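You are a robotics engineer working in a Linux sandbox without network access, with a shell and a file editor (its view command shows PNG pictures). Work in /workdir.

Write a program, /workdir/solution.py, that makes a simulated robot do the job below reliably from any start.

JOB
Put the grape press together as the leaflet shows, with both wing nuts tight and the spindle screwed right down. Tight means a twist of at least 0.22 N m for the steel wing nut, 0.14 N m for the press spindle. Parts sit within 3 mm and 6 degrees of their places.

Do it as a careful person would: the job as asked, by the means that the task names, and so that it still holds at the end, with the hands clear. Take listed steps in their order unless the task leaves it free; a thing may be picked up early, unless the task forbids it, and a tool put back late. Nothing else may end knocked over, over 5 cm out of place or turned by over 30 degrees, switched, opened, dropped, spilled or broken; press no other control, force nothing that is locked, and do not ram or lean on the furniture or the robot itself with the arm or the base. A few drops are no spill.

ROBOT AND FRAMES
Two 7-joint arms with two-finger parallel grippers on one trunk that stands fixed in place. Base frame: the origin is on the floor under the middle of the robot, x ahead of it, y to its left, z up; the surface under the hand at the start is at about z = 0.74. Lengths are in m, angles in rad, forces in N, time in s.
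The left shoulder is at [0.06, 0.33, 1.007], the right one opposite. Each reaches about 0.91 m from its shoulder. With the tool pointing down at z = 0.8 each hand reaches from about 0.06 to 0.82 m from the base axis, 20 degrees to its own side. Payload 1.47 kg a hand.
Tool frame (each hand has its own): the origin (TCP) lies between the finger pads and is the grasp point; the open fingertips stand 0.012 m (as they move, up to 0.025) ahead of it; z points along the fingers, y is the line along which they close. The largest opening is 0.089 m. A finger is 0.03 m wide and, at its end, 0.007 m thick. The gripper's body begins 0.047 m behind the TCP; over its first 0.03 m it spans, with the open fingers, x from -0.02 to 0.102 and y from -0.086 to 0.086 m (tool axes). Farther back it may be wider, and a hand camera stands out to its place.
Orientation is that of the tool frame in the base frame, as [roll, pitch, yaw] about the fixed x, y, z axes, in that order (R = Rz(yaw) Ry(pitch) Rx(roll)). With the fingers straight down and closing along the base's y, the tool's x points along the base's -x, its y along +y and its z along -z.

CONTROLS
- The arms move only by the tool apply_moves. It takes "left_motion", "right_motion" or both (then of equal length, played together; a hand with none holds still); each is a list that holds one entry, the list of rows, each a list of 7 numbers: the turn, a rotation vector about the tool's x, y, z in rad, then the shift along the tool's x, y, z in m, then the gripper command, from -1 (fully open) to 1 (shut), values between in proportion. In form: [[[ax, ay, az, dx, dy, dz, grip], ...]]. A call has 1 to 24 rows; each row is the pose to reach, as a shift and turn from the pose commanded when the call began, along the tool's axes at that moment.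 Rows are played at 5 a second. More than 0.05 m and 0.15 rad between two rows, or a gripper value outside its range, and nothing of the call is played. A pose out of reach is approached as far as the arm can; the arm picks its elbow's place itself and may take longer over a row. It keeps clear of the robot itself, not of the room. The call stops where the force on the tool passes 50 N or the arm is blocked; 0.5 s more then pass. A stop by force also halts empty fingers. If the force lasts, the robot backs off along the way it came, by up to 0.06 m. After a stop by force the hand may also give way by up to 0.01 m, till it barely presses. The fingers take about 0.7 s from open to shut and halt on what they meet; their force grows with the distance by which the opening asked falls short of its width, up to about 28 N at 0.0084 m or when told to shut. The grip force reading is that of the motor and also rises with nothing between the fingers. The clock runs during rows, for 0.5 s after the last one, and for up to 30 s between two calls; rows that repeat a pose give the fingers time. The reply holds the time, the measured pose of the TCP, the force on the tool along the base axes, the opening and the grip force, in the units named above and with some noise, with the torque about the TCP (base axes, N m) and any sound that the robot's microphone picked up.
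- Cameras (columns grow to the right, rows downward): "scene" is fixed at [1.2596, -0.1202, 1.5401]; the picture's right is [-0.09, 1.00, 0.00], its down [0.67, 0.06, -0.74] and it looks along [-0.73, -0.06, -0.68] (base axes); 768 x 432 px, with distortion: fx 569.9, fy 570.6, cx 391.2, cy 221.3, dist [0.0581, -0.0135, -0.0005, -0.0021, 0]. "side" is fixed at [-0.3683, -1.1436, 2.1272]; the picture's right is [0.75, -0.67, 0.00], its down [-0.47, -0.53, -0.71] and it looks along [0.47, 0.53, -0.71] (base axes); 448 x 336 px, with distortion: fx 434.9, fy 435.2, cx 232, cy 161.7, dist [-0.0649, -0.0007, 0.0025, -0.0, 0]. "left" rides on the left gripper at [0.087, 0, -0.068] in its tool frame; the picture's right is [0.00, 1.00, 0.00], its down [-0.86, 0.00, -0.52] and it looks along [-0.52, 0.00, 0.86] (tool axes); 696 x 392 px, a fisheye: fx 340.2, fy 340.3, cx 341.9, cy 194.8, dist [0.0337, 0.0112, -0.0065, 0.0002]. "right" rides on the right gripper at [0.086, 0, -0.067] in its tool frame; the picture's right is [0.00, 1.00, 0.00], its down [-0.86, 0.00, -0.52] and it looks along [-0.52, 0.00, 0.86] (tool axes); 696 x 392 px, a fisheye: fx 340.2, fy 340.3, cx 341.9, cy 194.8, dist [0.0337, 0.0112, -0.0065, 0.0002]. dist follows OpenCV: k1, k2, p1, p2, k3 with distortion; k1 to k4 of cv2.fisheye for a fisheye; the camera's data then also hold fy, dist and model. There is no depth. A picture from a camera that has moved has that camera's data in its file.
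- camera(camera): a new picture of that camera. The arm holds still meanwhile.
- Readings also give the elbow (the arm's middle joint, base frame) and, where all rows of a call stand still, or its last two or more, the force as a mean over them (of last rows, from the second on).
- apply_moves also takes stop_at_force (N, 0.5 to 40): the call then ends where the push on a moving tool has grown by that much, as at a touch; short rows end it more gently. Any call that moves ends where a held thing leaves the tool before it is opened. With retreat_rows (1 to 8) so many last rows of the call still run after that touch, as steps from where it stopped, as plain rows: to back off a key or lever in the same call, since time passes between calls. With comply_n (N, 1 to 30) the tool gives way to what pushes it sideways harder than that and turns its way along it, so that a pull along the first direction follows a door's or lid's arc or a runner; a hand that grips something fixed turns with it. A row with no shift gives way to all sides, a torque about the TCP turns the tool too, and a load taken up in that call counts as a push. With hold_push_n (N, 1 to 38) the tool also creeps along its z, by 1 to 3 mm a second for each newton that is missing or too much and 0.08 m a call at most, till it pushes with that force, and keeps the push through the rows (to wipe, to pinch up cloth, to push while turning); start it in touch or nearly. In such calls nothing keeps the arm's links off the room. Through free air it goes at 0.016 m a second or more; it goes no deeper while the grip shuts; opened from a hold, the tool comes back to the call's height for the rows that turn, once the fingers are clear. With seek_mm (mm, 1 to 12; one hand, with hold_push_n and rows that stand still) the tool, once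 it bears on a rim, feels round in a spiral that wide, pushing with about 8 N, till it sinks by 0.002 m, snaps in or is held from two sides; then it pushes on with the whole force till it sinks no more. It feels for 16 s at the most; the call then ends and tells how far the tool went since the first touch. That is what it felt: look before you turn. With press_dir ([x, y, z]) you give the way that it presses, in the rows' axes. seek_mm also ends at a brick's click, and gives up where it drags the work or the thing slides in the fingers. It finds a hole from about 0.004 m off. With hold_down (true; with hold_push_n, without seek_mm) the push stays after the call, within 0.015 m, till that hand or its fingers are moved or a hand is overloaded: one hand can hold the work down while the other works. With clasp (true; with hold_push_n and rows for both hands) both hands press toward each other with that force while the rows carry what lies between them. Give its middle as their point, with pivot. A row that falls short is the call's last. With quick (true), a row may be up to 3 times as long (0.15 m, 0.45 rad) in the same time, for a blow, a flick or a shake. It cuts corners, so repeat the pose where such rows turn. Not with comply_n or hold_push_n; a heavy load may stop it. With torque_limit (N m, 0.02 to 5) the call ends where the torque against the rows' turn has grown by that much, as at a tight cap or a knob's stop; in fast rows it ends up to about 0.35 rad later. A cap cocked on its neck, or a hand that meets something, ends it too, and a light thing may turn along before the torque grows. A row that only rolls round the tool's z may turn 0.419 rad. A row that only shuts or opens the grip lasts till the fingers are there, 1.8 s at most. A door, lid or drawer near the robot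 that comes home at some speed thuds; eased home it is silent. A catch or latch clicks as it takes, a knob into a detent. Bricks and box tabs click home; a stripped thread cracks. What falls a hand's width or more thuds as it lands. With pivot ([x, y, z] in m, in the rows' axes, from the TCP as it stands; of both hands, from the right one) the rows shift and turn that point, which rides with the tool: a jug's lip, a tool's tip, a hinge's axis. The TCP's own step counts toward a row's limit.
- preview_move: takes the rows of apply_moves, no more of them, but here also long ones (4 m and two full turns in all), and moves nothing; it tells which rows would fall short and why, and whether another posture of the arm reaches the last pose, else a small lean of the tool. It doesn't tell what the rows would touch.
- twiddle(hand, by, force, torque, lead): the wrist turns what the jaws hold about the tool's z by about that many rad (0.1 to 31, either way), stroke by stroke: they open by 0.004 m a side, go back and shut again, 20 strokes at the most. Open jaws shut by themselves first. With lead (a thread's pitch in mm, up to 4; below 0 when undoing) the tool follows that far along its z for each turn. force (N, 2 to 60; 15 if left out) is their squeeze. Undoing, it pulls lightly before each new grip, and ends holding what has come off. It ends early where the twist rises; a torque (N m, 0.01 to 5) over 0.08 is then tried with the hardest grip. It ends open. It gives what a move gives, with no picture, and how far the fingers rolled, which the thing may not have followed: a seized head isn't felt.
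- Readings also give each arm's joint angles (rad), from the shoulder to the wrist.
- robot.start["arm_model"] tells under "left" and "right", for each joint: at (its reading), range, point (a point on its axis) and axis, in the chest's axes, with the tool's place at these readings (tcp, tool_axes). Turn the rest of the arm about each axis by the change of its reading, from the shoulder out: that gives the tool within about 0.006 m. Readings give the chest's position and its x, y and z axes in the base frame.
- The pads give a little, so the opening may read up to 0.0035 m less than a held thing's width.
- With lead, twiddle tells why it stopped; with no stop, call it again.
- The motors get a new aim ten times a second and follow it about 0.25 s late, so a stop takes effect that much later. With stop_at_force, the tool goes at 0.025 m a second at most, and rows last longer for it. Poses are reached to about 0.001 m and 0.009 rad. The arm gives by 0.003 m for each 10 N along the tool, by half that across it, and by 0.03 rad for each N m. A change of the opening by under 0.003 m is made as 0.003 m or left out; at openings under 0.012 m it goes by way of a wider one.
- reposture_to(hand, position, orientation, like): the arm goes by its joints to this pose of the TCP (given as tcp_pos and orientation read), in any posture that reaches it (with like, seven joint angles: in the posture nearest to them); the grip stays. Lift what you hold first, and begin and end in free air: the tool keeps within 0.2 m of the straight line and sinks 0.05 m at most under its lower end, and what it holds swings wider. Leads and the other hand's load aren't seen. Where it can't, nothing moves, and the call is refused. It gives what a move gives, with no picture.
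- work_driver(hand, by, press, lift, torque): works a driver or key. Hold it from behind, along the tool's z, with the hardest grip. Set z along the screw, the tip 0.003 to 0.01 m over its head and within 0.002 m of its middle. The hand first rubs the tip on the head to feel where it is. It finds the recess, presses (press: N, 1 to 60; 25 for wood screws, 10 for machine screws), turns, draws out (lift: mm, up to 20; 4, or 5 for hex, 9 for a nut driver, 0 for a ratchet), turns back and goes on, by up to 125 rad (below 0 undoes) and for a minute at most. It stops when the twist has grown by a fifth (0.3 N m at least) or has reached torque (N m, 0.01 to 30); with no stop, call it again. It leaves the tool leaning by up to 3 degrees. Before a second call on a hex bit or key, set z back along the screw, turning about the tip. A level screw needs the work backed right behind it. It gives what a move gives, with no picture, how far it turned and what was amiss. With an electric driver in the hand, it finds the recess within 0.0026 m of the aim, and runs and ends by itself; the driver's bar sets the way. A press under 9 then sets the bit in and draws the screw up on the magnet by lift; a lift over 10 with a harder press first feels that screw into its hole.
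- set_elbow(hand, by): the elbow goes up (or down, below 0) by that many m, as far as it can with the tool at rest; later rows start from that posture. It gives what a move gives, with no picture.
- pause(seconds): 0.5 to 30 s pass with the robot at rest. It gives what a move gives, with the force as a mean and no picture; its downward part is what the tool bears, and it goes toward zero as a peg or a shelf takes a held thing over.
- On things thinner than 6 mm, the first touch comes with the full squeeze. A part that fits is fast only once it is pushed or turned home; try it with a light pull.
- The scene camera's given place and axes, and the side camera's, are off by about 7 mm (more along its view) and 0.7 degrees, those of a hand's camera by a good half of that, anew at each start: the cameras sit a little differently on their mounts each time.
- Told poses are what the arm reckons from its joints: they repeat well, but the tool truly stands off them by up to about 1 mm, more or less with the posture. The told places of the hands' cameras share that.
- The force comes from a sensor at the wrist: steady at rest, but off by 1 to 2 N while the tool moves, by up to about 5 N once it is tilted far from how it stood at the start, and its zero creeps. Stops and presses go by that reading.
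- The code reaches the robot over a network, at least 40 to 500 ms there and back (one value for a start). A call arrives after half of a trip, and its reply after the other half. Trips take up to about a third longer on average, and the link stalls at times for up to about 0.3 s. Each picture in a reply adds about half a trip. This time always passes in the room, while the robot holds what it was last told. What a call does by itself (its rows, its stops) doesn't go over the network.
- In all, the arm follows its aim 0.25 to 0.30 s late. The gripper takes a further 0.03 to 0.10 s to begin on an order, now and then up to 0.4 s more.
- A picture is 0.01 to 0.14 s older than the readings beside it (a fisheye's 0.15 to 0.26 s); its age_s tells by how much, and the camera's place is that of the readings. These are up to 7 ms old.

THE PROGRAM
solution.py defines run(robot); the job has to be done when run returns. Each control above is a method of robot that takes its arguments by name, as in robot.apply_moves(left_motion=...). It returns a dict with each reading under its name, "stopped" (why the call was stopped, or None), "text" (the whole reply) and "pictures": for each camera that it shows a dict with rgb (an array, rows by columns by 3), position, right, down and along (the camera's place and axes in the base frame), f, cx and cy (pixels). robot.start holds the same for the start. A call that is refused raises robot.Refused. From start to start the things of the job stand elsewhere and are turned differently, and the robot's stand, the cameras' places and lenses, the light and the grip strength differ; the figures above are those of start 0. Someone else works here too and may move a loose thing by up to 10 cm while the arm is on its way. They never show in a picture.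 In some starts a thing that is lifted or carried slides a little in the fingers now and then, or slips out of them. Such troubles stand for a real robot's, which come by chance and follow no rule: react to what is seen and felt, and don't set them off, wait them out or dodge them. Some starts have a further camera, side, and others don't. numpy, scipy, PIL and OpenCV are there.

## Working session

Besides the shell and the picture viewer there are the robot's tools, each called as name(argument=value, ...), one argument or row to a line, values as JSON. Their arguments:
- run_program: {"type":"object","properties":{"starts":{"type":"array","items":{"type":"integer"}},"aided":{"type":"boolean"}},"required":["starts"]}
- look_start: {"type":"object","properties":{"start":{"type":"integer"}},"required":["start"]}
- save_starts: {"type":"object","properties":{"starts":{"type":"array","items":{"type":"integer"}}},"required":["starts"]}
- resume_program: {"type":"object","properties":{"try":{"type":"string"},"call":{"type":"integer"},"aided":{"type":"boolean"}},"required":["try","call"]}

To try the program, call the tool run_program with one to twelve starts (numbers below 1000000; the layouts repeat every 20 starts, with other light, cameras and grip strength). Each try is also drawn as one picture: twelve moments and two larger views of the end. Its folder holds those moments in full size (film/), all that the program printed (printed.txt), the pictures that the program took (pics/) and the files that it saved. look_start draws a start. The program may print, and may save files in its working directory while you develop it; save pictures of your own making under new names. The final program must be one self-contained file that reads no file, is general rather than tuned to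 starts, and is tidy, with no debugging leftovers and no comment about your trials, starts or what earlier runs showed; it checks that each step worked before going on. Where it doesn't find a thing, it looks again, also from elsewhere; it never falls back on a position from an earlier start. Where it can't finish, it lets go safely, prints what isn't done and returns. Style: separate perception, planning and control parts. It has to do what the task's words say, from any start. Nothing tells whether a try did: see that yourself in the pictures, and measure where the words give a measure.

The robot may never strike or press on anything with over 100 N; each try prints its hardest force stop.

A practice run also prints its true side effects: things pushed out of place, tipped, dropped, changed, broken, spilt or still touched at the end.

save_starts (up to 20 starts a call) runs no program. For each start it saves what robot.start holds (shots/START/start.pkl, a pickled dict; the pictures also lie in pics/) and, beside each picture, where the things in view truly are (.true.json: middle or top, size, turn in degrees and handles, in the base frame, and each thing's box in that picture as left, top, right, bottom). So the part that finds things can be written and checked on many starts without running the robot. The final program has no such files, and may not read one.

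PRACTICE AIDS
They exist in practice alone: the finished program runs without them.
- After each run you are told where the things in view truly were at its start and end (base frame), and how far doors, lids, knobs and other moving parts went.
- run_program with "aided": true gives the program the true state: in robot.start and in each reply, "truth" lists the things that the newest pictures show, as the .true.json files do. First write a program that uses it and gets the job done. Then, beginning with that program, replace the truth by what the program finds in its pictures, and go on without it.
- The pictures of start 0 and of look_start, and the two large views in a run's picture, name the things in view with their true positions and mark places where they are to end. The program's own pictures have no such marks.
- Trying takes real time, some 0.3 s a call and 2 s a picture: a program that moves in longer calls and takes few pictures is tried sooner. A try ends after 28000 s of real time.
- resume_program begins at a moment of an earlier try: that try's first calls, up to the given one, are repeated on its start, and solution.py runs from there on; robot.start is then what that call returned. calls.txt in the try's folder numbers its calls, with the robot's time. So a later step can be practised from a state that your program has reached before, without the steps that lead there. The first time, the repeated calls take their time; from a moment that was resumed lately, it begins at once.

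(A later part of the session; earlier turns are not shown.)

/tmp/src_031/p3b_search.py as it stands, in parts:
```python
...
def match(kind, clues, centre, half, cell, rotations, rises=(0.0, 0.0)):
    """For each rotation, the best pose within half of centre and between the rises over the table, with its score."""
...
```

run_program(
  starts=[43,45,48,52,56,58],
)

```text
start 43: the program ran to its end; ended at 1286 s after 467 calls; force stops 0; side effects: gp stave9 on the floor; picture: runs/033_start43/film.png
truly, at the start (base frame, m): oak stave middle [0.417, 0.081, 0.796], turned -90.0 degrees; oak stave middle [0.417, 0.033, 0.796], turned -90.0 degrees; oak stave middle [0.417, -0.015, 0.796], turned -90.0 degrees; oak stave middle [0.477, 0.081, 0.796], turned -90.0 degrees; oak stave middle [0.477, 0.033, 0.796], turned -90.0 degrees; oak stave middle [0.477, -0.015, 0.796], turned -90.0 degrees; oak stave middle [0.393, -0.439, 0.796], turned -89.0 degrees; oak stave middle [0.394, -0.487, 0.796], turned -89.0 degrees; oak stave middle [0.395, -0.535, 0.796], turned -89.0 degrees; oak stave middle [0.453, -0.437, 0.796], turned -89.0 degrees; oak stave middle [0.454, -0.485, 0.796], turned -89.0 degrees; oak stave middle [0.455, -0.533, 0.796], turned -89.0 degrees; pressing plate middle [0.501, 0.22, 0.773], turned 14.0 degrees; basket hoop middle [0.661, 0.138, 0.748], turned -98.0 degrees; press yoke middle [0.367, -0.197, 0.751], turned 91.0 degrees; brass collar middle [0.333, -0.502, 0.755], turned 121.0 degrees
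truly, at the end (base frame, m): oak stave middle [0.581, -0.185, 0.812], turned 105.0 degrees; oak stave middle [0.566, -0.159, 0.812], turned 136.0 degrees; oak stave middle [0.54, -0.144, 0.812], turned 165.0 degrees; oak stave middle [0.581, -0.215, 0.812], turned -104.0 degrees; oak stave middle [0.566, -0.241, 0.812], turned -135.0 degrees; oak stave middle [0.54, -0.256, 0.812], turned -165.0 degrees; oak stave middle [0.484, -0.241, 0.812], turned -44.0 degrees; oak stave middle [0.51, -0.256, 0.812], turned -14.0 degrees; oak stave middle [0.51, -0.144, 0.812], turned 15.0 degrees; oak stave middle [-0.028, -0.434, 0.005], turned -159.0 degrees; oak stave middle [0.469, -0.185, 0.812], turned 75.0 degrees; oak stave middle [0.484, -0.159, 0.812], turned 46.0 degrees; pressing plate middle [0.525, -0.2, 0.803], turned 7.0 degrees; basket hoop middle [0.526, -0.2, 0.849], turned -113.0 degrees; press yoke middle [0.524, -0.199, 0.891], turned 90.0 degrees; brass collar middle [0.526, -0.306, 0.865], turned 156.0 degrees
Trouble: the stave slipped out of the fingers
Trouble: the collar slipped out of the fingers
Trouble: the collar is not where it was
Trouble: the collar is not where it was
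Trouble: the yoke is not seen in its place
The press is put together.

start 45: the program ran to its end; ended at 1537 s after 529 calls; force stops 0; side effects: none; picture: runs/033_start45/film.png
truly, at the start (base frame, m): oak stave middle [0.438, 0.226, 0.796], turned -90.0 degrees; oak stave middle [0.438, 0.178, 0.796], turned -90.0 degrees; oak stave middle [0.438, 0.13, 0.796], turned -90.0 degrees; oak stave middle [0.498, 0.226, 0.796], turned -90.0 degrees; oak stave middle [0.498, 0.178, 0.796], turned -90.0 degrees; oak stave middle [0.498, 0.13, 0.796], turned -90.0 degrees; oak stave middle [0.469, -0.286, 0.796], turned -86.0 degrees; oak stave middle [0.472, -0.334, 0.796], turned -86.0 degrees; oak stave middle [0.475, -0.382, 0.796], turned -86.0 degrees; oak stave middle [0.529, -0.283, 0.796], turned -86.0 degrees; oak stave middle [0.532, -0.331, 0.796], turned -86.0 degrees; oak stave middle [0.535, -0.378, 0.796], turned -86.0 degrees; pressing plate middle [0.856, 0.233, 0.773], turned -13.0 degrees; basket hoop middle [0.66, 0.207, 0.748], turned -92.0 degrees; press yoke middle [0.448, -0.082, 0.751], turned -97.0 degrees; brass collar middle [0.602, -0.321, 0.755], turned 47.0 degrees
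truly, at the end (base frame, m): oak stave middle [0.681, -0.035, 0.812], turned -73.0 degrees; oak stave middle [0.666, -0.009, 0.812], turned 135.0 degrees; oak stave middle [0.681, -0.064, 0.812], turned -104.0 degrees; oak stave middle [0.609, 0.006, 0.812], turned -164.0 degrees; oak stave middle [0.639, 0.006, 0.812], turned 165.0 degrees; oak stave middle [0.666, -0.09, 0.812], turned -135.0 degrees; oak stave middle [0.61, -0.106, 0.812], turned -16.0 degrees; oak stave middle [0.635, 0.151, 0.745], turned -16.0 degrees; oak stave middle [0.64, -0.106, 0.812], turned 16.0 degrees; oak stave middle [0.584, -0.091, 0.812], turned 135.0 degrees; oak stave middle [0.569, -0.035, 0.812], turned 75.0 degrees; oak stave middle [0.583, -0.009, 0.812], turned 45.0 degrees; pressing plate middle [0.624, -0.05, 0.803], turned -21.0 degrees; basket hoop middle [0.625, -0.05, 0.849], turned -100.0 degrees; press yoke middle [0.625, -0.049, 0.891], turned -90.0 degrees; brass collar middle [0.625, 0.057, 0.865], turned -22.0 degrees
Trouble: the stave slipped out of the fingers
Trouble: the collar slipped out of the fingers
Trouble: the fingers did not get hold of the hoop
Trouble: the yoke is not seen in its place
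Trouble: the yoke does not go into its place
Trouble: the yoke slipped out of the fingers
The press is put together.

start 48: the program ran to its end; ended at 1860 s after 600 calls; force stops 0; side effects: none; picture: runs/033_start48/film.png
truly, at the start (base frame, m): oak stave middle [0.341, 0.125, 0.796], turned -94.0 degrees; oak stave middle [0.338, 0.077, 0.796], turned -94.0 degrees; oak stave middle [0.334, 0.029, 0.796], turned -94.0 degrees; oak stave middle [0.401, 0.121, 0.796], turned -94.0 degrees; oak stave middle [0.398, 0.073, 0.796], turned -94.0 degrees; oak stave middle [0.394, 0.025, 0.796], turned -94.0 degrees; oak stave middle [0.361, -0.346, 0.796], turned -88.0 degrees; oak stave middle [0.362, -0.394, 0.796], turned -88.0 degrees; oak stave middle [0.364, -0.442, 0.796], turned -88.0 degrees; oak stave middle [0.421, -0.344, 0.796], turned -88.0 degrees; oak stave middle [0.422, -0.392, 0.796], turned -88.0 degrees; oak stave middle [0.424, -0.44, 0.796], turned -88.0 degrees; pressing plate middle [0.434, 0.31, 0.773], turned -131.0 degrees; basket hoop middle [0.527, 0.078, 0.748], turned -102.0 degrees; press yoke middle [0.282, -0.196, 0.751], turned -91.0 degrees; brass collar middle [0.476, -0.41, 0.755], turned 172.0 degrees
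truly, at the end (base frame, m): oak stave middle [0.531, -0.165, 0.812], turned -106.0 degrees; oak stave middle [0.49, -0.094, 0.812], turned 166.0 degrees; oak stave middle [0.531, -0.135, 0.812], turned -75.0 degrees; oak stave middle [0.516, -0.191, 0.812], turned -135.0 degrees; oak stave middle [0.46, -0.206, 0.812], turned 165.0 degrees; oak stave middle [0.516, -0.109, 0.812], turned -45.0 degrees; oak stave middle [0.434, -0.191, 0.812], turned -45.0 degrees; oak stave middle [0.434, -0.109, 0.812], turned 45.0 degrees; oak stave middle [0.46, -0.094, 0.812], turned 15.0 degrees; oak stave middle [0.49, -0.206, 0.812], turned 16.0 degrees; oak stave middle [0.419, -0.135, 0.812], turned 75.0 degrees; oak stave middle [0.419, -0.007, 0.752], turned -52.0 degrees; pressing plate middle [0.475, -0.148, 0.803], turned -176.0 degrees; basket hoop middle [0.475, -0.151, 0.849], turned -41.0 degrees; press yoke middle [0.475, -0.151, 0.891], turned -90.0 degrees; brass collar middle [0.476, -0.256, 0.865], turned 89.0 degrees
Trouble: the plate is not where it was
Trouble: the stave slipped out of the fingers
Trouble: the collar slipped out of the fingers
Trouble: the stave is not where it was
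Trouble: the stave is not where it was
Trouble: the fingers did not get hold of the collar
Trouble: the fingers did not get hold of the collar
Trouble: the collar slipped out of the fingers
Trouble: the yoke is not seen in its place
The press is put together.

start 52: the program ran to its end; ended at 1105 s after 421 calls; force stops 0; side effects: none; picture: runs/033_start52/film.png
truly, at the start (base frame, m): oak stave middle [0.399, 0.269, 0.796], turned -88.0 degrees; oak stave middle [0.4, 0.221, 0.796], turned -88.0 degrees; oak stave middle [0.402, 0.173, 0.796], turned -88.0 degrees; oak stave middle [0.458, 0.271, 0.796], turned -88.0 degrees; oak stave middle [0.46, 0.223, 0.796], turned -88.0 degrees; oak stave middle [0.462, 0.175, 0.796], turned -88.0 degrees; oak stave middle [0.373, -0.26, 0.796], turned -105.0 degrees; oak stave middle [0.36, -0.307, 0.796], turned -105.0 degrees; oak stave middle [0.348, -0.353, 0.796], turned -105.0 degrees; oak stave middle [0.431, -0.276, 0.796], turned -105.0 degrees; oak stave middle [0.418, -0.322, 0.796], turned -105.0 degrees; oak stave middle [0.406, -0.369, 0.796], turned -105.0 degrees; pressing plate middle [0.516, 0.376, 0.773], turned -73.0 degrees; basket hoop middle [0.583, 0.189, 0.748], turned 9.0 degrees; press yoke middle [0.364, -0.018, 0.751], turned -92.0 degrees; brass collar middle [0.353, -0.178, 0.755], turned 10.0 degrees
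truly, at the end (base frame, m): oak stave middle [0.51, 0.006, 0.812], turned -164.0 degrees; oak stave middle [0.581, -0.065, 0.812], turned -105.0 degrees; oak stave middle [0.581, -0.035, 0.812], turned -75.0 degrees; oak stave middle [0.51, -0.106, 0.812], turned -15.0 degrees; oak stave middle [0.566, -0.091, 0.812], turned -134.0 degrees; oak stave middle [0.54, 0.005, 0.813], turned -14.0 degrees; oak stave middle [0.566, -0.01, 0.813], turned -45.0 degrees; oak stave middle [0.484, -0.009, 0.813], turned -135.0 degrees; oak stave middle [0.484, -0.091, 0.812], turned 136.0 degrees; oak stave middle [0.54, -0.106, 0.812], turned -164.0 degrees; oak stave middle [0.469, -0.035, 0.812], turned -105.0 degrees; oak stave middle [0.469, -0.065, 0.812], turned -74.0 degrees; pressing plate middle [0.526, -0.05, 0.803], turned -123.0 degrees; basket hoop middle [0.525, -0.051, 0.849], turned -24.0 degrees; press yoke middle [0.522, -0.049, 0.908], turned -91.0 degrees; brass collar middle [0.526, 0.056, 0.865], turned 32.0 degrees
Trouble: the stave slipped out of the fingers
Trouble: the fingers did not get hold of the stave
Trouble: the fingers did not get hold of the stave
Trouble: the stave is caught
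The press is put together.

start 56: the program ran to its end; ended at 956 s after 338 calls; force stops 0; side effects: none; picture: runs/033_start56/film.png
truly, at the start (base frame, m): oak stave middle [0.506, 0.116, 0.796], turned -86.0 degrees; oak stave middle [0.509, 0.068, 0.796], turned -86.0 degrees; oak stave middle [0.512, 0.02, 0.796], turned -86.0 degrees; oak stave middle [0.566, 0.12, 0.796], turned -86.0 degrees; oak stave middle [0.569, 0.072, 0.796], turned -86.0 degrees; oak stave middle [0.572, 0.024, 0.796], turned -86.0 degrees; oak stave middle [0.487, -0.355, 0.796], turned -56.0 degrees; oak stave middle [0.514, -0.395, 0.796], turned -56.0 degrees; oak stave middle [0.541, -0.435, 0.796], turned -56.0 degrees; oak stave middle [0.537, -0.322, 0.796], turned -56.0 degrees; oak stave middle [0.564, -0.361, 0.796], turned -56.0 degrees; oak stave middle [0.59, -0.401, 0.796], turned -56.0 degrees; pressing plate middle [0.524, 0.285, 0.773], turned 52.0 degrees; basket hoop middle [0.77, 0.21, 0.748], turned 55.0 degrees; press yoke middle [0.407, -0.164, 0.751], turned -96.0 degrees; brass collar middle [0.663, -0.398, 0.755], turned 15.0 degrees
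truly, at the end (base frame, m): oak stave middle [0.59, -0.094, 0.812], turned 165.0 degrees; oak stave middle [0.56, -0.094, 0.812], turned -166.0 degrees; oak stave middle [0.519, -0.135, 0.812], turned -105.0 degrees; oak stave middle [0.616, -0.191, 0.812], turned -135.0 degrees; oak stave middle [0.56, -0.206, 0.812], turned 165.0 degrees; oak stave middle [0.534, -0.191, 0.812], turned 134.0 degrees; oak stave middle [0.59, -0.206, 0.812], turned 15.0 degrees; oak stave middle [0.616, -0.109, 0.812], turned -45.0 degrees; oak stave middle [0.631, -0.136, 0.812], turned 104.0 degrees; oak stave middle [0.519, -0.165, 0.812], turned 105.0 degrees; oak stave middle [0.534, -0.109, 0.812], turned 44.0 degrees; oak stave middle [0.631, -0.165, 0.812], turned 74.0 degrees; pressing plate middle [0.576, -0.15, 0.803], turned 11.0 degrees; basket hoop middle [0.575, -0.151, 0.849], turned 34.0 degrees; press yoke middle [0.575, -0.15, 0.891], turned -90.0 degrees; brass collar middle [0.575, -0.256, 0.865], turned 38.0 degrees
Trouble: the plate is not where it was
Trouble: the stave slipped out of the fingers
Trouble: the yoke is not seen in its place
Trouble: the yoke slipped out of the fingers
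The press is put together.

start 58: the program ran to its end; ended at 1288 s after 477 calls; force stops 0; side effects: none; picture: runs/033_start58/film.png
truly, at the start (base frame, m): oak stave middle [0.468, 0.283, 0.796], turned -105.0 degrees; oak stave middle [0.455, 0.236, 0.796], turned -105.0 degrees; oak stave middle [0.443, 0.19, 0.796], turned -105.0 degrees; oak stave middle [0.526, 0.267, 0.796], turned -105.0 degrees; oak stave middle [0.513, 0.221, 0.796], turned -105.0 degrees; oak stave middle [0.501, 0.175, 0.796], turned -105.0 degrees; oak stave middle [0.517, -0.189, 0.796], turned -101.0 degrees; oak stave middle [0.508, -0.236, 0.796], turned -101.0 degrees; oak stave middle [0.499, -0.283, 0.796], turned -101.0 degrees; oak stave middle [0.576, -0.2, 0.796], turned -101.0 degrees; oak stave middle [0.567, -0.247, 0.796], turned -101.0 degrees; oak stave middle [0.558, -0.294, 0.796], turned -101.0 degrees; pressing plate middle [0.645, 0.485, 0.773], turned 59.0 degrees; basket hoop middle [0.682, 0.246, 0.748], turned -87.0 degrees; press yoke middle [0.437, -0.008, 0.751], turned -87.0 degrees; brass collar middle [0.752, -0.342, 0.755], turned 91.0 degrees
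truly, at the end (base frame, m): oak stave middle [0.64, 0.056, 0.812], turned 165.0 degrees; oak stave middle [0.64, -0.056, 0.812], turned -166.0 degrees; oak stave middle [0.681, -0.015, 0.812], turned -105.0 degrees; oak stave middle [0.666, 0.041, 0.812], turned 134.0 degrees; oak stave middle [0.61, -0.056, 0.812], turned 164.0 degrees; oak stave middle [0.666, -0.041, 0.812], turned -135.0 degrees; oak stave middle [0.61, 0.056, 0.812], turned 14.0 degrees; oak stave middle [0.681, 0.015, 0.812], turned -75.0 degrees; oak stave middle [0.569, -0.015, 0.812], turned -75.0 degrees; oak stave middle [0.584, -0.041, 0.812], turned 135.0 degrees; oak stave middle [0.569, 0.015, 0.812], turned -105.0 degrees; oak stave middle [0.584, 0.041, 0.812], turned -135.0 degrees; pressing plate middle [0.625, 0.0, 0.803], turned 24.0 degrees; basket hoop middle [0.624, -0.001, 0.849], turned -112.0 degrees; press yoke middle [0.624, 0.0, 0.891], turned -90.0 degrees; brass collar middle [0.626, -0.106, 0.865], turned 106.0 degrees
Trouble: the stave slipped out of the fingers
Trouble: the hoop is not where it was
Trouble: the yoke is not seen in its place
Trouble: the yoke slipped out of the fingers
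The press is put together.
```

```bash
cd /workdir; for n in 43 45 48 52 56 58; do echo "=== $n"; sed -n '/take yoke/,$p' runs/033_start$n/notes.txt | cut -c1-150 | grep -v "pinch gap\|carrier\|force on the tool changed"; done; for n in 43 45 48; do grep -A3 "take hoop" runs/033_start$n/notes.txt | grep "pinch\|take hoop"| cut -c1-100; done
```

```text
=== 43
  take yoke right grip 0 cost 2.2 rating 0.74 moved [ 0.835  0.491 -0.   ] t 1178.0 j3 0.4 call 432
    in hand 0.82 [-0.402  0.038 -1.143] [ 0.001 -0.025  0.006]
JAM gap 0.0186 [ 0.6  1.8 -5. ] [-0.03 -0.11 -0.1 ]
    seated? 0.23 [ 0.216 -0.986  0.883] [ 0.     0.004 -0.017]
TROUBLE the yoke is not seen in its place call 441 
  located yoke 0.61 [ 0.529 -0.201  0.897] up [ 0.145 -0.044  0.988] was [ 0.529 -0.199  0.899] t 1216.4
    seated? 0.23 [ 0.242 -0.266 11.594] [-0.     0.018  0.   ]
  take yoke right grip 0 cost 0.3 rating 0.63 moved [0. 0. 0.] t 1250.2 j3 0.3 call 451
    unwedge [ 0.145 -0.044  0.988] [ 0.   0.5 -5.7] [-0.05 -0.03  0.01] 0.0339
    in hand 0.83 [-0.216  0.057  1.014] [ 0.001 -0.024  0.009]
ASKEW
    in hand 0.85 [-0.424  0.136  1.445] [ 0.002 -0.019  0.007]
    base 0.80 [-0.287  0.215  0.064]
    lowered gap 0.0170 [ 0.2  0.9 -5.1]
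  [461] apply_moves stopped in row 2 (right hand): it sank and bears again, or is held fro {'the right tool went since the first touch': [0.0029, -0.0
    sought gap 0.0007 [-0.36  0.25 -1.69]
    seated? 0.69 [ 0.728  0.515 -1.136] [-0.001  0.008  0.006]
END cpu 337 s, rss 538 MB
=== 45
  take yoke right grip 0 cost 0.2 rating 0.69 moved [-0.186 -0.544  0.   ] t 1252.6 j3 0.4 call 447
    in hand 0.89 [-0.301 -0.011  0.454] [-0.     0.023 -0.001]
JAM gap 0.0168 [ 0.6 -1.1 -3.4] [ 0.05  0.04 -0.01]
    seated? 0.31 [-0.776  0.369  0.811] [-0.003  0.001 -0.003]
TROUBLE the yoke is not seen in its place call 456 
  located yoke 0.57 [ 0.623 -0.05   0.897] up [ 0.147 -0.064  0.987] was [ 0.622 -0.051  0.897] t 1291.4
    seated? 0.24 [0.104 0.237 2.852] [-0.018 -0.005 -0.005]
  take yoke right grip 0 cost 0.2 rating 0.66 moved [0. 0. 0.] t 1325.9 j3 0.4 call 466
    unwedge [-0.147  0.064  0.987] [ 0.6  0.6 -4.7] [ 0.08  0.1  -0.02] 0.034
    in hand 0.86 [-0.165  0.006  1.768] [-0.     0.103 -0.004]
ASKEW
    in hand 0.91 [-0.398  0.019  1.657] [ 0.     0.093 -0.004]
    base 0.81 [0.063 0.133 0.177]
    lowered gap 0.0308 [ 0.4 -1.  -4.3]
  [476] apply_moves stopped in row 2 (right hand): it sank and bears again, or is held fro {'the right tool went since the first touch': [-0.0003, 0.0
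    sought gap 0.0171 [ 0.7 -0.1 -3.5]
    in hand 0.87 [-0.768  0.018  2.514] [ 0.     0.011 -0.002]
    base 0.81 [-0.227 -0.346 -0.19 ]
    lowered gap 0.0172 [ 1.   0.2 -3.9]
  [482] apply_moves  {'the right tool went since the first touch': [-0.0013, -0.0005, 0.0004]}
    sought gap 0.0175 [ 1.3 -1.1 -3.5]
    in hand 0.87 [-0.495  0.002  3.128] [-0.    -0.088  0.003]
    base 0.80 [0.073 0.369 0.028]
    lowered gap 0.0169 [ 0.9  0.7 -3.8]
  [488] apply_moves stopped in row 2 (right hand): it sank and bears again, or is held fro {'the right tool went since the first touch': [-0.0002, 0.0
    sought gap 0.0169 [ 0.8  0.  -3.5]
TROUBLE the yoke does not go into its place call 490 
  located yoke 0.59 [ 0.622 -0.05   0.897] up [-0.137 -0.077  0.988] was [ 0.622 -0.05   0.905] t 1412.3
    seated? 0.26 [-0.33   0.298  3.207] [-0.004  0.003 -0.002]
  take yoke right grip 0 cost 0.2 rating 0.65 moved [0. 0. 0.] t 1446.5 j3 0.3 call 501
    unwedge [0.137 0.077 0.988] [ 0.9 -2.1 -5.2] [ 0.04  0.13 -0.04] 0.034
  [505] apply_moves stopped in row 1 (right hand): the held thing left the tool; the comma 
TROUBLE the yoke slipped out of the fingers call 505 
  located yoke 0.62 [ 0.611 -0.047  0.867] up [ 0.138 -0.034  0.99 ] was [ 0.621 -0.048  0.931] t 1477.0
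    seated? 0.16 [-0.257  0.27   1.621] [-0.003  0.     0.002]
  take yoke right grip 0 cost 0.2 rating 0.71 moved [0. 0. 0.] t 1511.5 j3 0.3 call 516
    unwedge [-0.138  0.034  0.99 ] [ 1.  -0.5 -5. ] [0.05 0.13 0.  ] 0.034
    in hand 0.88 [0.007 0.015 0.713] [ 0.     0.032 -0.004]
    base 0.79 [ 0.048 -0.389  0.171]
    lowered gap 0.0006 [ 0.5 -0.6 -3.6]
    seated? 0.64 [ 0.684  0.046 -0.148] [-0.001  0.001  0.003]
END cpu 388 s, rss 533 MB
=== 48
  take yoke left grip 0 cost 0.1 rating 0.75 moved [-0.846  0.906  0.   ] t 1722.1 j3 0.8 call 562
    in hand 0.75 [-1.19   0.02  -0.972] [ 0.    -0.026 -0.005]
JAM gap 0.0181 [ 0.2 -0.8 -3.8] [0.15 0.05 0.01]
    seated? 0.22 [ 0.076  0.035 -2.307] [ 0.     0.001 -0.018]
TROUBLE the yoke is not seen in its place call 571 
  located yoke 0.58 [ 0.473 -0.151  0.897] up [ 0.145 -0.051  0.988] was [ 0.472 -0.151  0.898] t 1768.8
    seated? 0.25 [1.195 0.075 7.461] [-0.001 -0.034 -0.014]
  take yoke left grip 0 cost 0.1 rating 0.70 moved [0. 0. 0.] t 1811.2 j3 0.7 call 584
    unwedge [ 0.145 -0.051  0.988] [ 0.2 -0.3 -5.2] [ 0.06  0.08 -0.02] 0.0339
    in hand 0.79 [-0.973 -0.009  1.203] [-0.    -0.002  0.002]
ASKEW
    in hand 0.81 [-1.515 -0.016  1.667] [-0.001 -0.004  0.002]
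    base 0.79 [-0.579  0.9   -0.339]
    lowered gap 0.0174 [ 0.  -1.1 -3.6]
  [594] apply_moves stopped in row 2 (left hand): it sank and bears again, or is held from {'the left tool went since the first touch': [0.0035, 0.002
    sought gap 0.0008 [-0.54 -1.27 -0.36]
    seated? 0.65 [ 0.325 -0.209 -1.609] [-0.003 -0.007 -0.011]
END cpu 399 s, rss 547 MB
=== 52
  take yoke left grip 0 cost 1.4 rating 0.75 moved [-0.481 -0.788  0.   ] t 1081.9 j3 0.7 call 409
    in hand 0.85 [-0.565  0.031  1.178] [0.    0.023 0.004]
JAM gap 0.0226 [ 0.5 -0.1 -4.8] [0.03 0.09 0.02]
    seated? 0.48 [0.486 2.094 1.449] [-0.004  0.008 -0.015]
END cpu 273 s, rss 520 MB
=== 56
  take yoke right grip 0 cost 1.3 rating 0.70 moved [ 0.2   -0.661  0.   ] t 815.7 j3 0.5 call 304
    in hand 0.87 [-1.248  0.016  0.998] [-0.     0.011  0.002]
JAM gap 0.0298 [ 0.   0.2 -4.5] [-0.02  0.03  0.  ]
    seated? 0.29 [-0.136 -0.929  3.708] [ 0.001 -0.004  0.006]
TROUBLE the yoke is not seen in its place call 313 
  located yoke 0.53 [ 0.578 -0.15   0.897] up [0.147 0.039 0.988] was [ 0.577 -0.151  0.91 ] t 854.9
    seated? 0.24 [-0.202 -0.676  6.474] [ 0.008 -0.026  0.005]
  take yoke right grip 0 cost 0.3 rating 0.60 moved [0. 0. 0.] t 889.2 j3 0.5 call 323
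    unwedge [-0.147 -0.039  0.988] [ 0.4  1.8 -5.7] [0.05 0.05 0.  ] 0.034
  [327] apply_moves stopped in row 1 (right hand): the held thing left the tool; the comma 
TROUBLE the yoke slipped out of the fingers call 327 
  located yoke 0.56 [ 0.575 -0.15   0.88 ] up [ 0.006 -0.015  1.   ] was [ 0.578 -0.152  0.931] t 921.1
    seated? 0.56 [ 0.191 -0.556  0.227] [-0.007 -0.005 -0.005]
END cpu 303 s, rss 510 MB
=== 58
  take yoke left grip 0 cost 0.1 rating 0.69 moved [ 1.627 -0.693  0.   ] t 1085.8 j3 0.6 call 417
    in hand 0.74 [-0.283 -0.076  1.201] [-0.001  0.036  0.   ]
JAM gap 0.0162 [ 1.6 -2.8 -3.1] [-0.07 -0.04  0.1 ]
    seated? 0.21 [ 0.062  0.419 -2.252] [ 0.     0.002 -0.003]
TROUBLE the yoke is not seen in its place call 426 
  located yoke 0.58 [ 0.619 -0.001  0.897] up [ 0.142 -0.085  0.986] was [ 0.62  -0.002  0.896] t 1125.2
    seated? 0.25 [ 0.494 -0.149  4.678] [ 0.    -0.013 -0.003]
  take yoke left grip 0 cost 0.2 rating 0.50 moved [0. 0. 0.] t 1165.4 j3 0.5 call 439
    unwedge [ 0.142 -0.085  0.986] [ 0.5  0.8 -5.3] [-0.04  0.01  0.06] 0.034
    in hand 0.74 [ 0.467 -0.066  2.475] [-0.001  0.008 -0.003]
ASKEW
    in hand 0.83 [ 0.699 -0.134  1.85 ] [-0.001 -0.004 -0.003]
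    base 0.75 [ 1.115 -0.375 -0.131]
    lowered gap 0.0177 [ 0.1  1.2 -4.8]
  [449] apply_moves  {'the left tool went since the first touch': [0.0007, 0.0007, -0.0001]}
    sought gap 0.0177 [-1.3 -1.5 -1.8]
  [452] apply_moves stopped in row 4 (left hand): the held thing left the tool; the comman 
TROUBLE the yoke slipped out of the fingers call 452 
  located yoke 0.50 [ 0.618 -0.001  0.897] up [0.144 0.089 0.985] was [0.622 0.002 0.933] t 1221.0
    seated? 0.17 [0.627 0.639 1.514] [-0.003  0.008  0.002]
  take yoke right grip 0 cost 0.2 rating 0.51 moved [0. 0. 0.] t 1262.6 j3 0.5 call 464
    unwedge [0.144 0.089 0.985] [-0.6  0.4 -5.9] [-0.07 -0.09 -0.01] 0.034
    in hand 0.90 [ 0.479 -0.036  2.683] [-0.    -0.01   0.004]
    base 0.82 [-1.36   1.13  -0.063]
    lowered gap 0.0005 [ 0.3  0.  -5.5]
    seated? 0.65 [0.854 0.262 0.522] [0.002 0.002 0.002]
END cpu 329 s, rss 547 MB
  take hoop left grip 0 cost 0.8 rating 0.66 moved [-1.51   1.134  0.   ] t 606.7 j3 0.3 call 236
    pinch gap 0.0004 width 0.0161 [0.4  0.34 0.59]
  take hoop left grip 0 cost 0.8 rating 0.55 moved [0. 0. 0.] t 707.3 j3 0.6 call 270
    pinch gap -0.0002 width 0.0161 [0.37 0.26 0.41]
  take hoop right grip 0 cost 0.8 rating 0.70 moved [ 0.886 -2.737  0.   ] t 1089.4 j3 0.4 call 393
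    pinch gap 0.0001 width 0.0161 [-0.24  1.33 -0.01]
  take hoop left grip 0 cost 0.8 rating 0.62 moved [-1.021 -0.339  0.   ] t 760.9 j3 0.3 call 273
    pinch gap 0.0001 width 0.0160 [-0.14  0.4   1.41]
  take hoop left grip 0 cost 0.8 rating 0.69 moved [0. 0. 0.] t 866.2 j3 0.6 call 307
    pinch gap -0.0004 width 0.0160 [0.01 0.49 1.61]
  take hoop left grip 0 cost 0.8 rating 0.39 moved [ 2.064 -2.478 -0.   ] t 1131.1 j3 0.3 call 400
    pinch gap 0.0071 width 0.0252 [-0.6  0.6  2.2]
  take hoop left grip 0 cost 0.8 rating 0.61 moved [-0.031  0.134 -0.   ] t 1163.7 j3 0.4 call 410
    pinch gap -0.0005 width 0.0160 [0.04 0.19 1.7 ]
  take hoop right grip 0 cost 0.8 rating 0.64 moved [-0.012 -0.206  0.   ] t 827.7 j3 0.5 call 284
    pinch gap -0.0001 width 0.0160 [-0.1  -0.23  0.37]
  take hoop left grip 0 cost 0.8 rating 0.52 moved [0. 0. 0.] t 968.2 j3 0.7 call 324
    pinch gap -0.0005 width 0.0160 [ 0.37 -0.52  0.35]
  take hoop left grip 0 cost 0.8 rating 0.66 moved [-0.65  -0.479  0.   ] t 1578.7 j3 0.4 call 511
    pinch gap 0.0001 width 0.0160 [ 0.02 -0.36  0.81]
```

```bash
cd /workdir; cat > t67.py <<'EOF'
import glob,re,collections,numpy as np
G=collections.defaultdict(list); R=collections.defaultdict(list)
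for f in sorted(glob.glob('runs/02[89]_*/notes.txt')+glob.glob('runs/03[01]_*/notes.txt')):
    k=None; first=False
    for l in open(f):
        m=re.match(r'  take (\w+)',l)
        if m: k=m.group(1)
        m=re.match(r'    lowered gap (\S+)',l)
        if m: G[k].append(float(m.group(1))); first=True
        m=re.match(r'    seated\? (\S+)',l)
        if m and first: R[k].append(float(m.group(1))); first=False
        if 'TROUBLE' in l: first=False
for k in G:
    g=np.sort(G[k])*1000; print(k,len(g),'gap top',g[-12:].round(1),'| rating low',np.sort(R[k])[:10])
EOF
python3 t67.py
```

```text
plate 26 gap top [ 3.4  3.4  3.6  3.8  3.8  3.9  4.   4.1  4.2  4.3  4.4 10. ] | rating low [0.56 0.7  0.74 0.75 0.75 0.76 0.76 0.76 0.76 0.77]
stave 322 gap top [18.  18.4 18.4 18.5 18.5 22.3 69.7 69.9 69.9 70.1 81.4 83.4] | rating low [0.36 0.4  0.4  0.4  0.42 0.42 0.43 0.44 0.44 0.45]
hoop 23 gap top [-0.  -0.   0.   0.   0.1  0.1  0.1  0.1  0.4  0.4  0.5  0.8] | rating low [0.29 0.68 0.68 0.68 0.69 0.69 0.69 0.7  0.7  0.71]
collar 63 gap top [68.8 69.  69.1 69.1 69.2 69.2 69.2 69.2 69.3 69.3 69.4 69.6] | rating low [0.59 0.59 0.61 0.62 0.63 0.64 0.64 0.64 0.65 0.65]
yoke 26 gap top [ 0.7  0.7  0.8  0.9  1.   1.4  2.2  2.3 16.1 19.1 22.4 22.8] | rating low [0.58 0.58 0.6  0.6  0.61 0.61 0.62 0.62 0.62 0.62]
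wing 47 gap top [3.9 4.3 5.3 5.4 5.7 6.  6.5 6.6 7.1 7.5 7.8 9.2] | rating low [0.5  0.53 0.54 0.54 0.54 0.54 0.55 0.55 0.56 0.57]
spindle 21 gap top [ 0.9  1.   1.1  1.2  1.2  1.3  1.3  1.4  2.3  2.8  3.9 44.4] | rating low [0.46 0.5  0.51 0.53 0.53 0.54 0.54 0.54 0.55 0.55]
```

```bash
cd /workdir; ls src; wc -l src/*; cat src/p6_job.py
```

```text
p0_head.py
p1_geometry.py
p2_models.py
p3a_views.py
p3b_search.py
p3c_scene.py
p3d_finder.py
p4a_kinematics.py
p4b_planner.py
p5a_arm.py
p5b_handling.py
p6_job.py
    12 src/p0_head.py
   231 src/p1_geometry.py
   321 src/p2_models.py
   142 src/p3a_views.py
   173 src/p3b_search.py
   106 src/p3c_scene.py
   278 src/p3d_finder.py
    93 src/p4a_kinematics.py
   390 src/p4b_planner.py
    77 src/p5a_arm.py
   307 src/p5b_handling.py
   214 src/p6_job.py
  2344 total


# ======================================================================================================================
# The job
# ======================================================================================================================

ATTEMPTS = 30               # moves and recoveries that one part may take
SWEEP_OFFSETS = np.array([(0, 0, 0), (0.1, 0.1, 0), (-0.1, -0.1, 0)])


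class Job:
    """Finds the parts and fits them, step by step."""

    def __init__(self, robot):
        self.scene, self.steps = Scene(), leaflet_steps()
        self.troubles = Trouble, robot.Refused, ArithmeticError, LookupError, ValueError, cv2.error
        self.hands = Hands([Arm(robot, side) for side in ("left", "right")], self.scene)
        self.planner = self.hands.planner
        self.thing, self.offsets = None, itertools.cycle(SWEEP_OFFSETS)

    def survey(self):
        """Finds all things, looking again from elsewhere for those that do not show, and sets the cameras' mounts."""
        scene, hands, views, missing = self.scene, self.hands, [], INVENTORY
        hands.make_ready()
        for offset in SWEEP_OFFSETS:
            sweep = hands.sweep(offset)
            views = views[-len(sweep):] + sweep
            if scene.of(BASE) or find_base(scene, views):
                missing = take_stock(scene, views, missing)
            if not missing:
                break
        if not scene.of(BASE):
            raise Trouble("the base is not to be seen")
        for arm in hands.arms[::-1]:
            views += hands.look_around(scene.base.frame[:3, 3] + Z * POCKET_MOUTH, arm)
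        calibrate_each(scene, views)
        note("base", scene.base.frame[:3, 3], "%.4f" % yaw_of(scene.base.frame), [arm.mount.error for arm in hands.arms], "t", hands.arm.reply["time"])

    def due(self):
        """The open seats of the first step that is not finished."""
        return next(filter(None, ([seat for seat in step if not seat.done] for step in self.steps)), [])

    def assemble(self):
        while self.due():
            self.fill(self.planner.hardest(self.due()))

    def fill(self, seat):
        """Works on a seat till its part sits there, tight if it has a thread; or till parts that made room are to go back first."""
        troubled = False
        while not seat.done and (troubled or seat in self.due() or self.scene.strays(seat.kind)):
            seat.attempts += 1
            if seat.attempts > ATTEMPTS:
                raise Trouble("the %s could not be fitted" % seat.kind.name)
            try:
                if troubled:
                    troubled = self.recover(seat)
                elif seat.thing:
                    self.screw(seat)
                else:
                    self.advance(seat)
            except self.troubles as trouble:
                note("TROUBLE", trouble, "call", self.hands.arm.robot.n, "" if isinstance(trouble, Trouble) else __import__("traceback").format_exc())
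                print("Trouble:", trouble)
                troubled = True
            if not troubled: snapshot(self)

    def advance(self, seat):
        """Makes the next move that brings a part to the seat. One that has fallen into the press comes first."""
        hands, things = self.hands, self.scene.strays(seat.kind) or self.scene.loose(seat.kind)
        if not things:
            return self.search(seat)
        move = self.planner.next_move(things, seat) if seat in self.due() else None
        doubtful = [thing for thing in ([move.thing] if move else things) if not thing.seen_close and (seat.thread or not move)]
        if doubtful:
            self.thing = doubtful[0]
            return self.locate(seat)
        if not move:
            return self.loosen(seat, things)
        self.thing = move.thing
        hands.take(move)
        if not move.final:
            return hands.set_down(move.goal)
        seat.started = seat.tight = False
        hands.insert(move.goal, seat)
        self.check_seated(seat)

    def loosen(self, seat, things):
        """Brings one of some parts into the open, where none of the usual grips can take them to the seat.

        For one that has fallen into the basket, the nearest part of the basket may have to come out first.
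        """
        planner, hands, self.thing = self.planner, self.hands, things[0]
        takers = [arm for arm, _ in planner.arrivals(things, seat)]
        if self.scene.strays(seat.kind):
            basket = [thing for thing in self.scene.things if thing.fitted and thing.kind in (STAVE, HOOP)]
            basket.sort(key=lambda thing: np.linalg.norm(thing.middle - self.thing.middle))
            move = planner.removal(things) or planner.pluck(things, takers or hands.arms) or planner.removal(basket)
        elif takers:
            move = planner.pluck(things, takers)
        else:
            raise Trouble("no hand gets to the place of the " + seat.kind.name)
        move = move or planner.drag(things)
        if not move:
            planner.spent.clear()
            raise Trouble("no grip reaches the " + seat.kind.name)
        self.thing = move.thing
        (hands.drag if isinstance(move, Drag) else self.take_out)(move)
        self.thing = move.thing if move.thing in things else things[0]
        self.locate(seat)

    def take_out(self, move):
        """Draws a thing out from among others. If it was fitted, its seat is open again."""
        self.hands.grasp(move)
        for seat in itertools.chain(*self.steps):
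            if seat.thing is move.thing:
                seat.thing, seat.done, move.thing.fitted = None, False, False
        self.hands.draw_out(move.goal)

    def check_seated(self, seat):
        if not self.see_seated(seat, [self.hands.look()], LIKELY):
            raise Trouble("the %s is not seen in its place" % seat.kind.name)

    def see_seated(self, seat, views, enough):
        """Enters the part as fitted if the views show it in the seat, or on its thread. Tells whether they do."""
        thing, place, thread = self.thing, self.scene.base.frame @ seat.place, seat.thread
        highest = thread.travel + 0.003 if thread else seat.drop + seat.mouth + 0.005
        rating, frame = Finder(self.scene.without(thing), views).on_axis(seat.kind, place, -0.002, highest, bool(thread))
        offset = inverse(place) @ frame
        note("    seated? %.2f" % rating, 1000 * offset[:3, 3], rotation_vector(offset))
        thing.fitted = rating > enough and seat.holds(offset, highest if thread else 0.0)
        if thing.fitted and thread:
            if not seat.thing:
                seat.reckon(offset[2, 3])
            thing.frame = place @ shift(z=seat.height) @ turn(Z, yaw_of(offset))
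            seat.done = seat.tight and (seat.height < 0.003 or seat.holds(offset))
        elif thing.fitted:
            thing.frame, seat.done = place, True
        seat.thing = thing if thing.fitted else None
        return thing.fitted

    def screw(self, seat):
        """Screws down the part that stands on the seat's thread, and sees that it is down."""
        hands, self.thing = self.hands, seat.thing
        for _ in range(3):
            before = seat.thing.frame
            hands.travel(hands.over(hands.wind_back(seat), HOVER))
            self.check_seated(seat)
            if seat.kind.distance(before, seat.thing.frame) < 0.003:
                break
        hands.screw(seat, hands.wind_back(seat))
        hands.move([hands.over(hands.arm.aim, rise) for rise in (CLEAR, HOVER, HOVER, HOVER)])
        self.check_seated(seat)
        if not seat.done:
            raise Trouble("the %s is not yet down and tight" % seat.kind.name)

    def recover(self, seat):
        """Frees the hand, and finds the part that it worked on anew."""
        self.hands.free()
        if self.thing in self.scene.things and (self.thing is seat.thing or not self.thing.fitted):
            self.locate(seat)

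    def locate(self, seat, again=True):
        """Finds the part at hand from close by; if it is not near where it was, it is lost and will be searched for."""
        scene, thing, place = self.scene, self.thing, self.scene.base.frame @ seat.place
        at_seat = thing.kind is seat.kind and apart(pose(thing.middle), place) < 0.05 + seat.kind.radius
        target = np.r_[thing.middle[:2], place[2, 3] if at_seat else TABLE + 0.02]
        views = self.hands.look_around(target)
        scene.things.remove(thing)
        follow_carriers(scene, views, target, scene.of(BASE) + scene.of(RACK))
        rating, frame = find_near(scene, views, thing)
        note("  located", thing.kind.name, "%.2f" % rating, frame[:3, 3], "up", frame[2, :3], "was", thing.frame[:3, 3], "t", self.hands.arm.reply["time"])
        scene.things.append(thing)
        thing.frame, thing.fitted, thing.seen_close, seat.thing = frame, False, True, None
        if at_seat and self.see_seated(seat, views, max(rating - 0.08, LIKELY)):
            return
        if again and FAINT < rating < SURE and apart(pose(thing.middle), pose(target)) > 0.07:
            self.locate(seat, False)
        elif rating < LIKELY:
            scene.things.remove(thing)
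            self.thing = None

    def search(self, seat):
        """Looks over the whole table for a part that is lost, from elsewhere each time."""
        for frame in find_lost(self.scene, self.hands.sweep(next(self.offsets)), seat.kind):
            self.thing = Thing(seat.kind, frame)
            self.scene.things.append(self.thing)
            self.locate(seat)
            if self.thing:
                return
        raise Trouble("the %s is not to be seen" % seat.kind.name)

    def finish(self):
        """Puts down what is held, takes the hands away and tells what is not done."""
        hands = self.hands
        for action in (hands.free, hands.park):
            try:
                action()
            except self.troubles as trouble:
                print("Trouble:", trouble)
        left = [seat.kind.name for seat in itertools.chain(*self.steps) if not seat.done]
        print("Not done: " + ", ".join("%d x %s" % (left.count(name), name) for name in dict.fromkeys(left)) if left
              else "The press is put together.")


def run(robot):
    robot = Logged(robot)
    job = Job(robot)
    try:
        restore(job) if STATE else job.survey()
        snapshot(job)
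        job.assemble()
    except job.troubles as trouble:
        print("Giving up:", trouble)
    job.finish()
```

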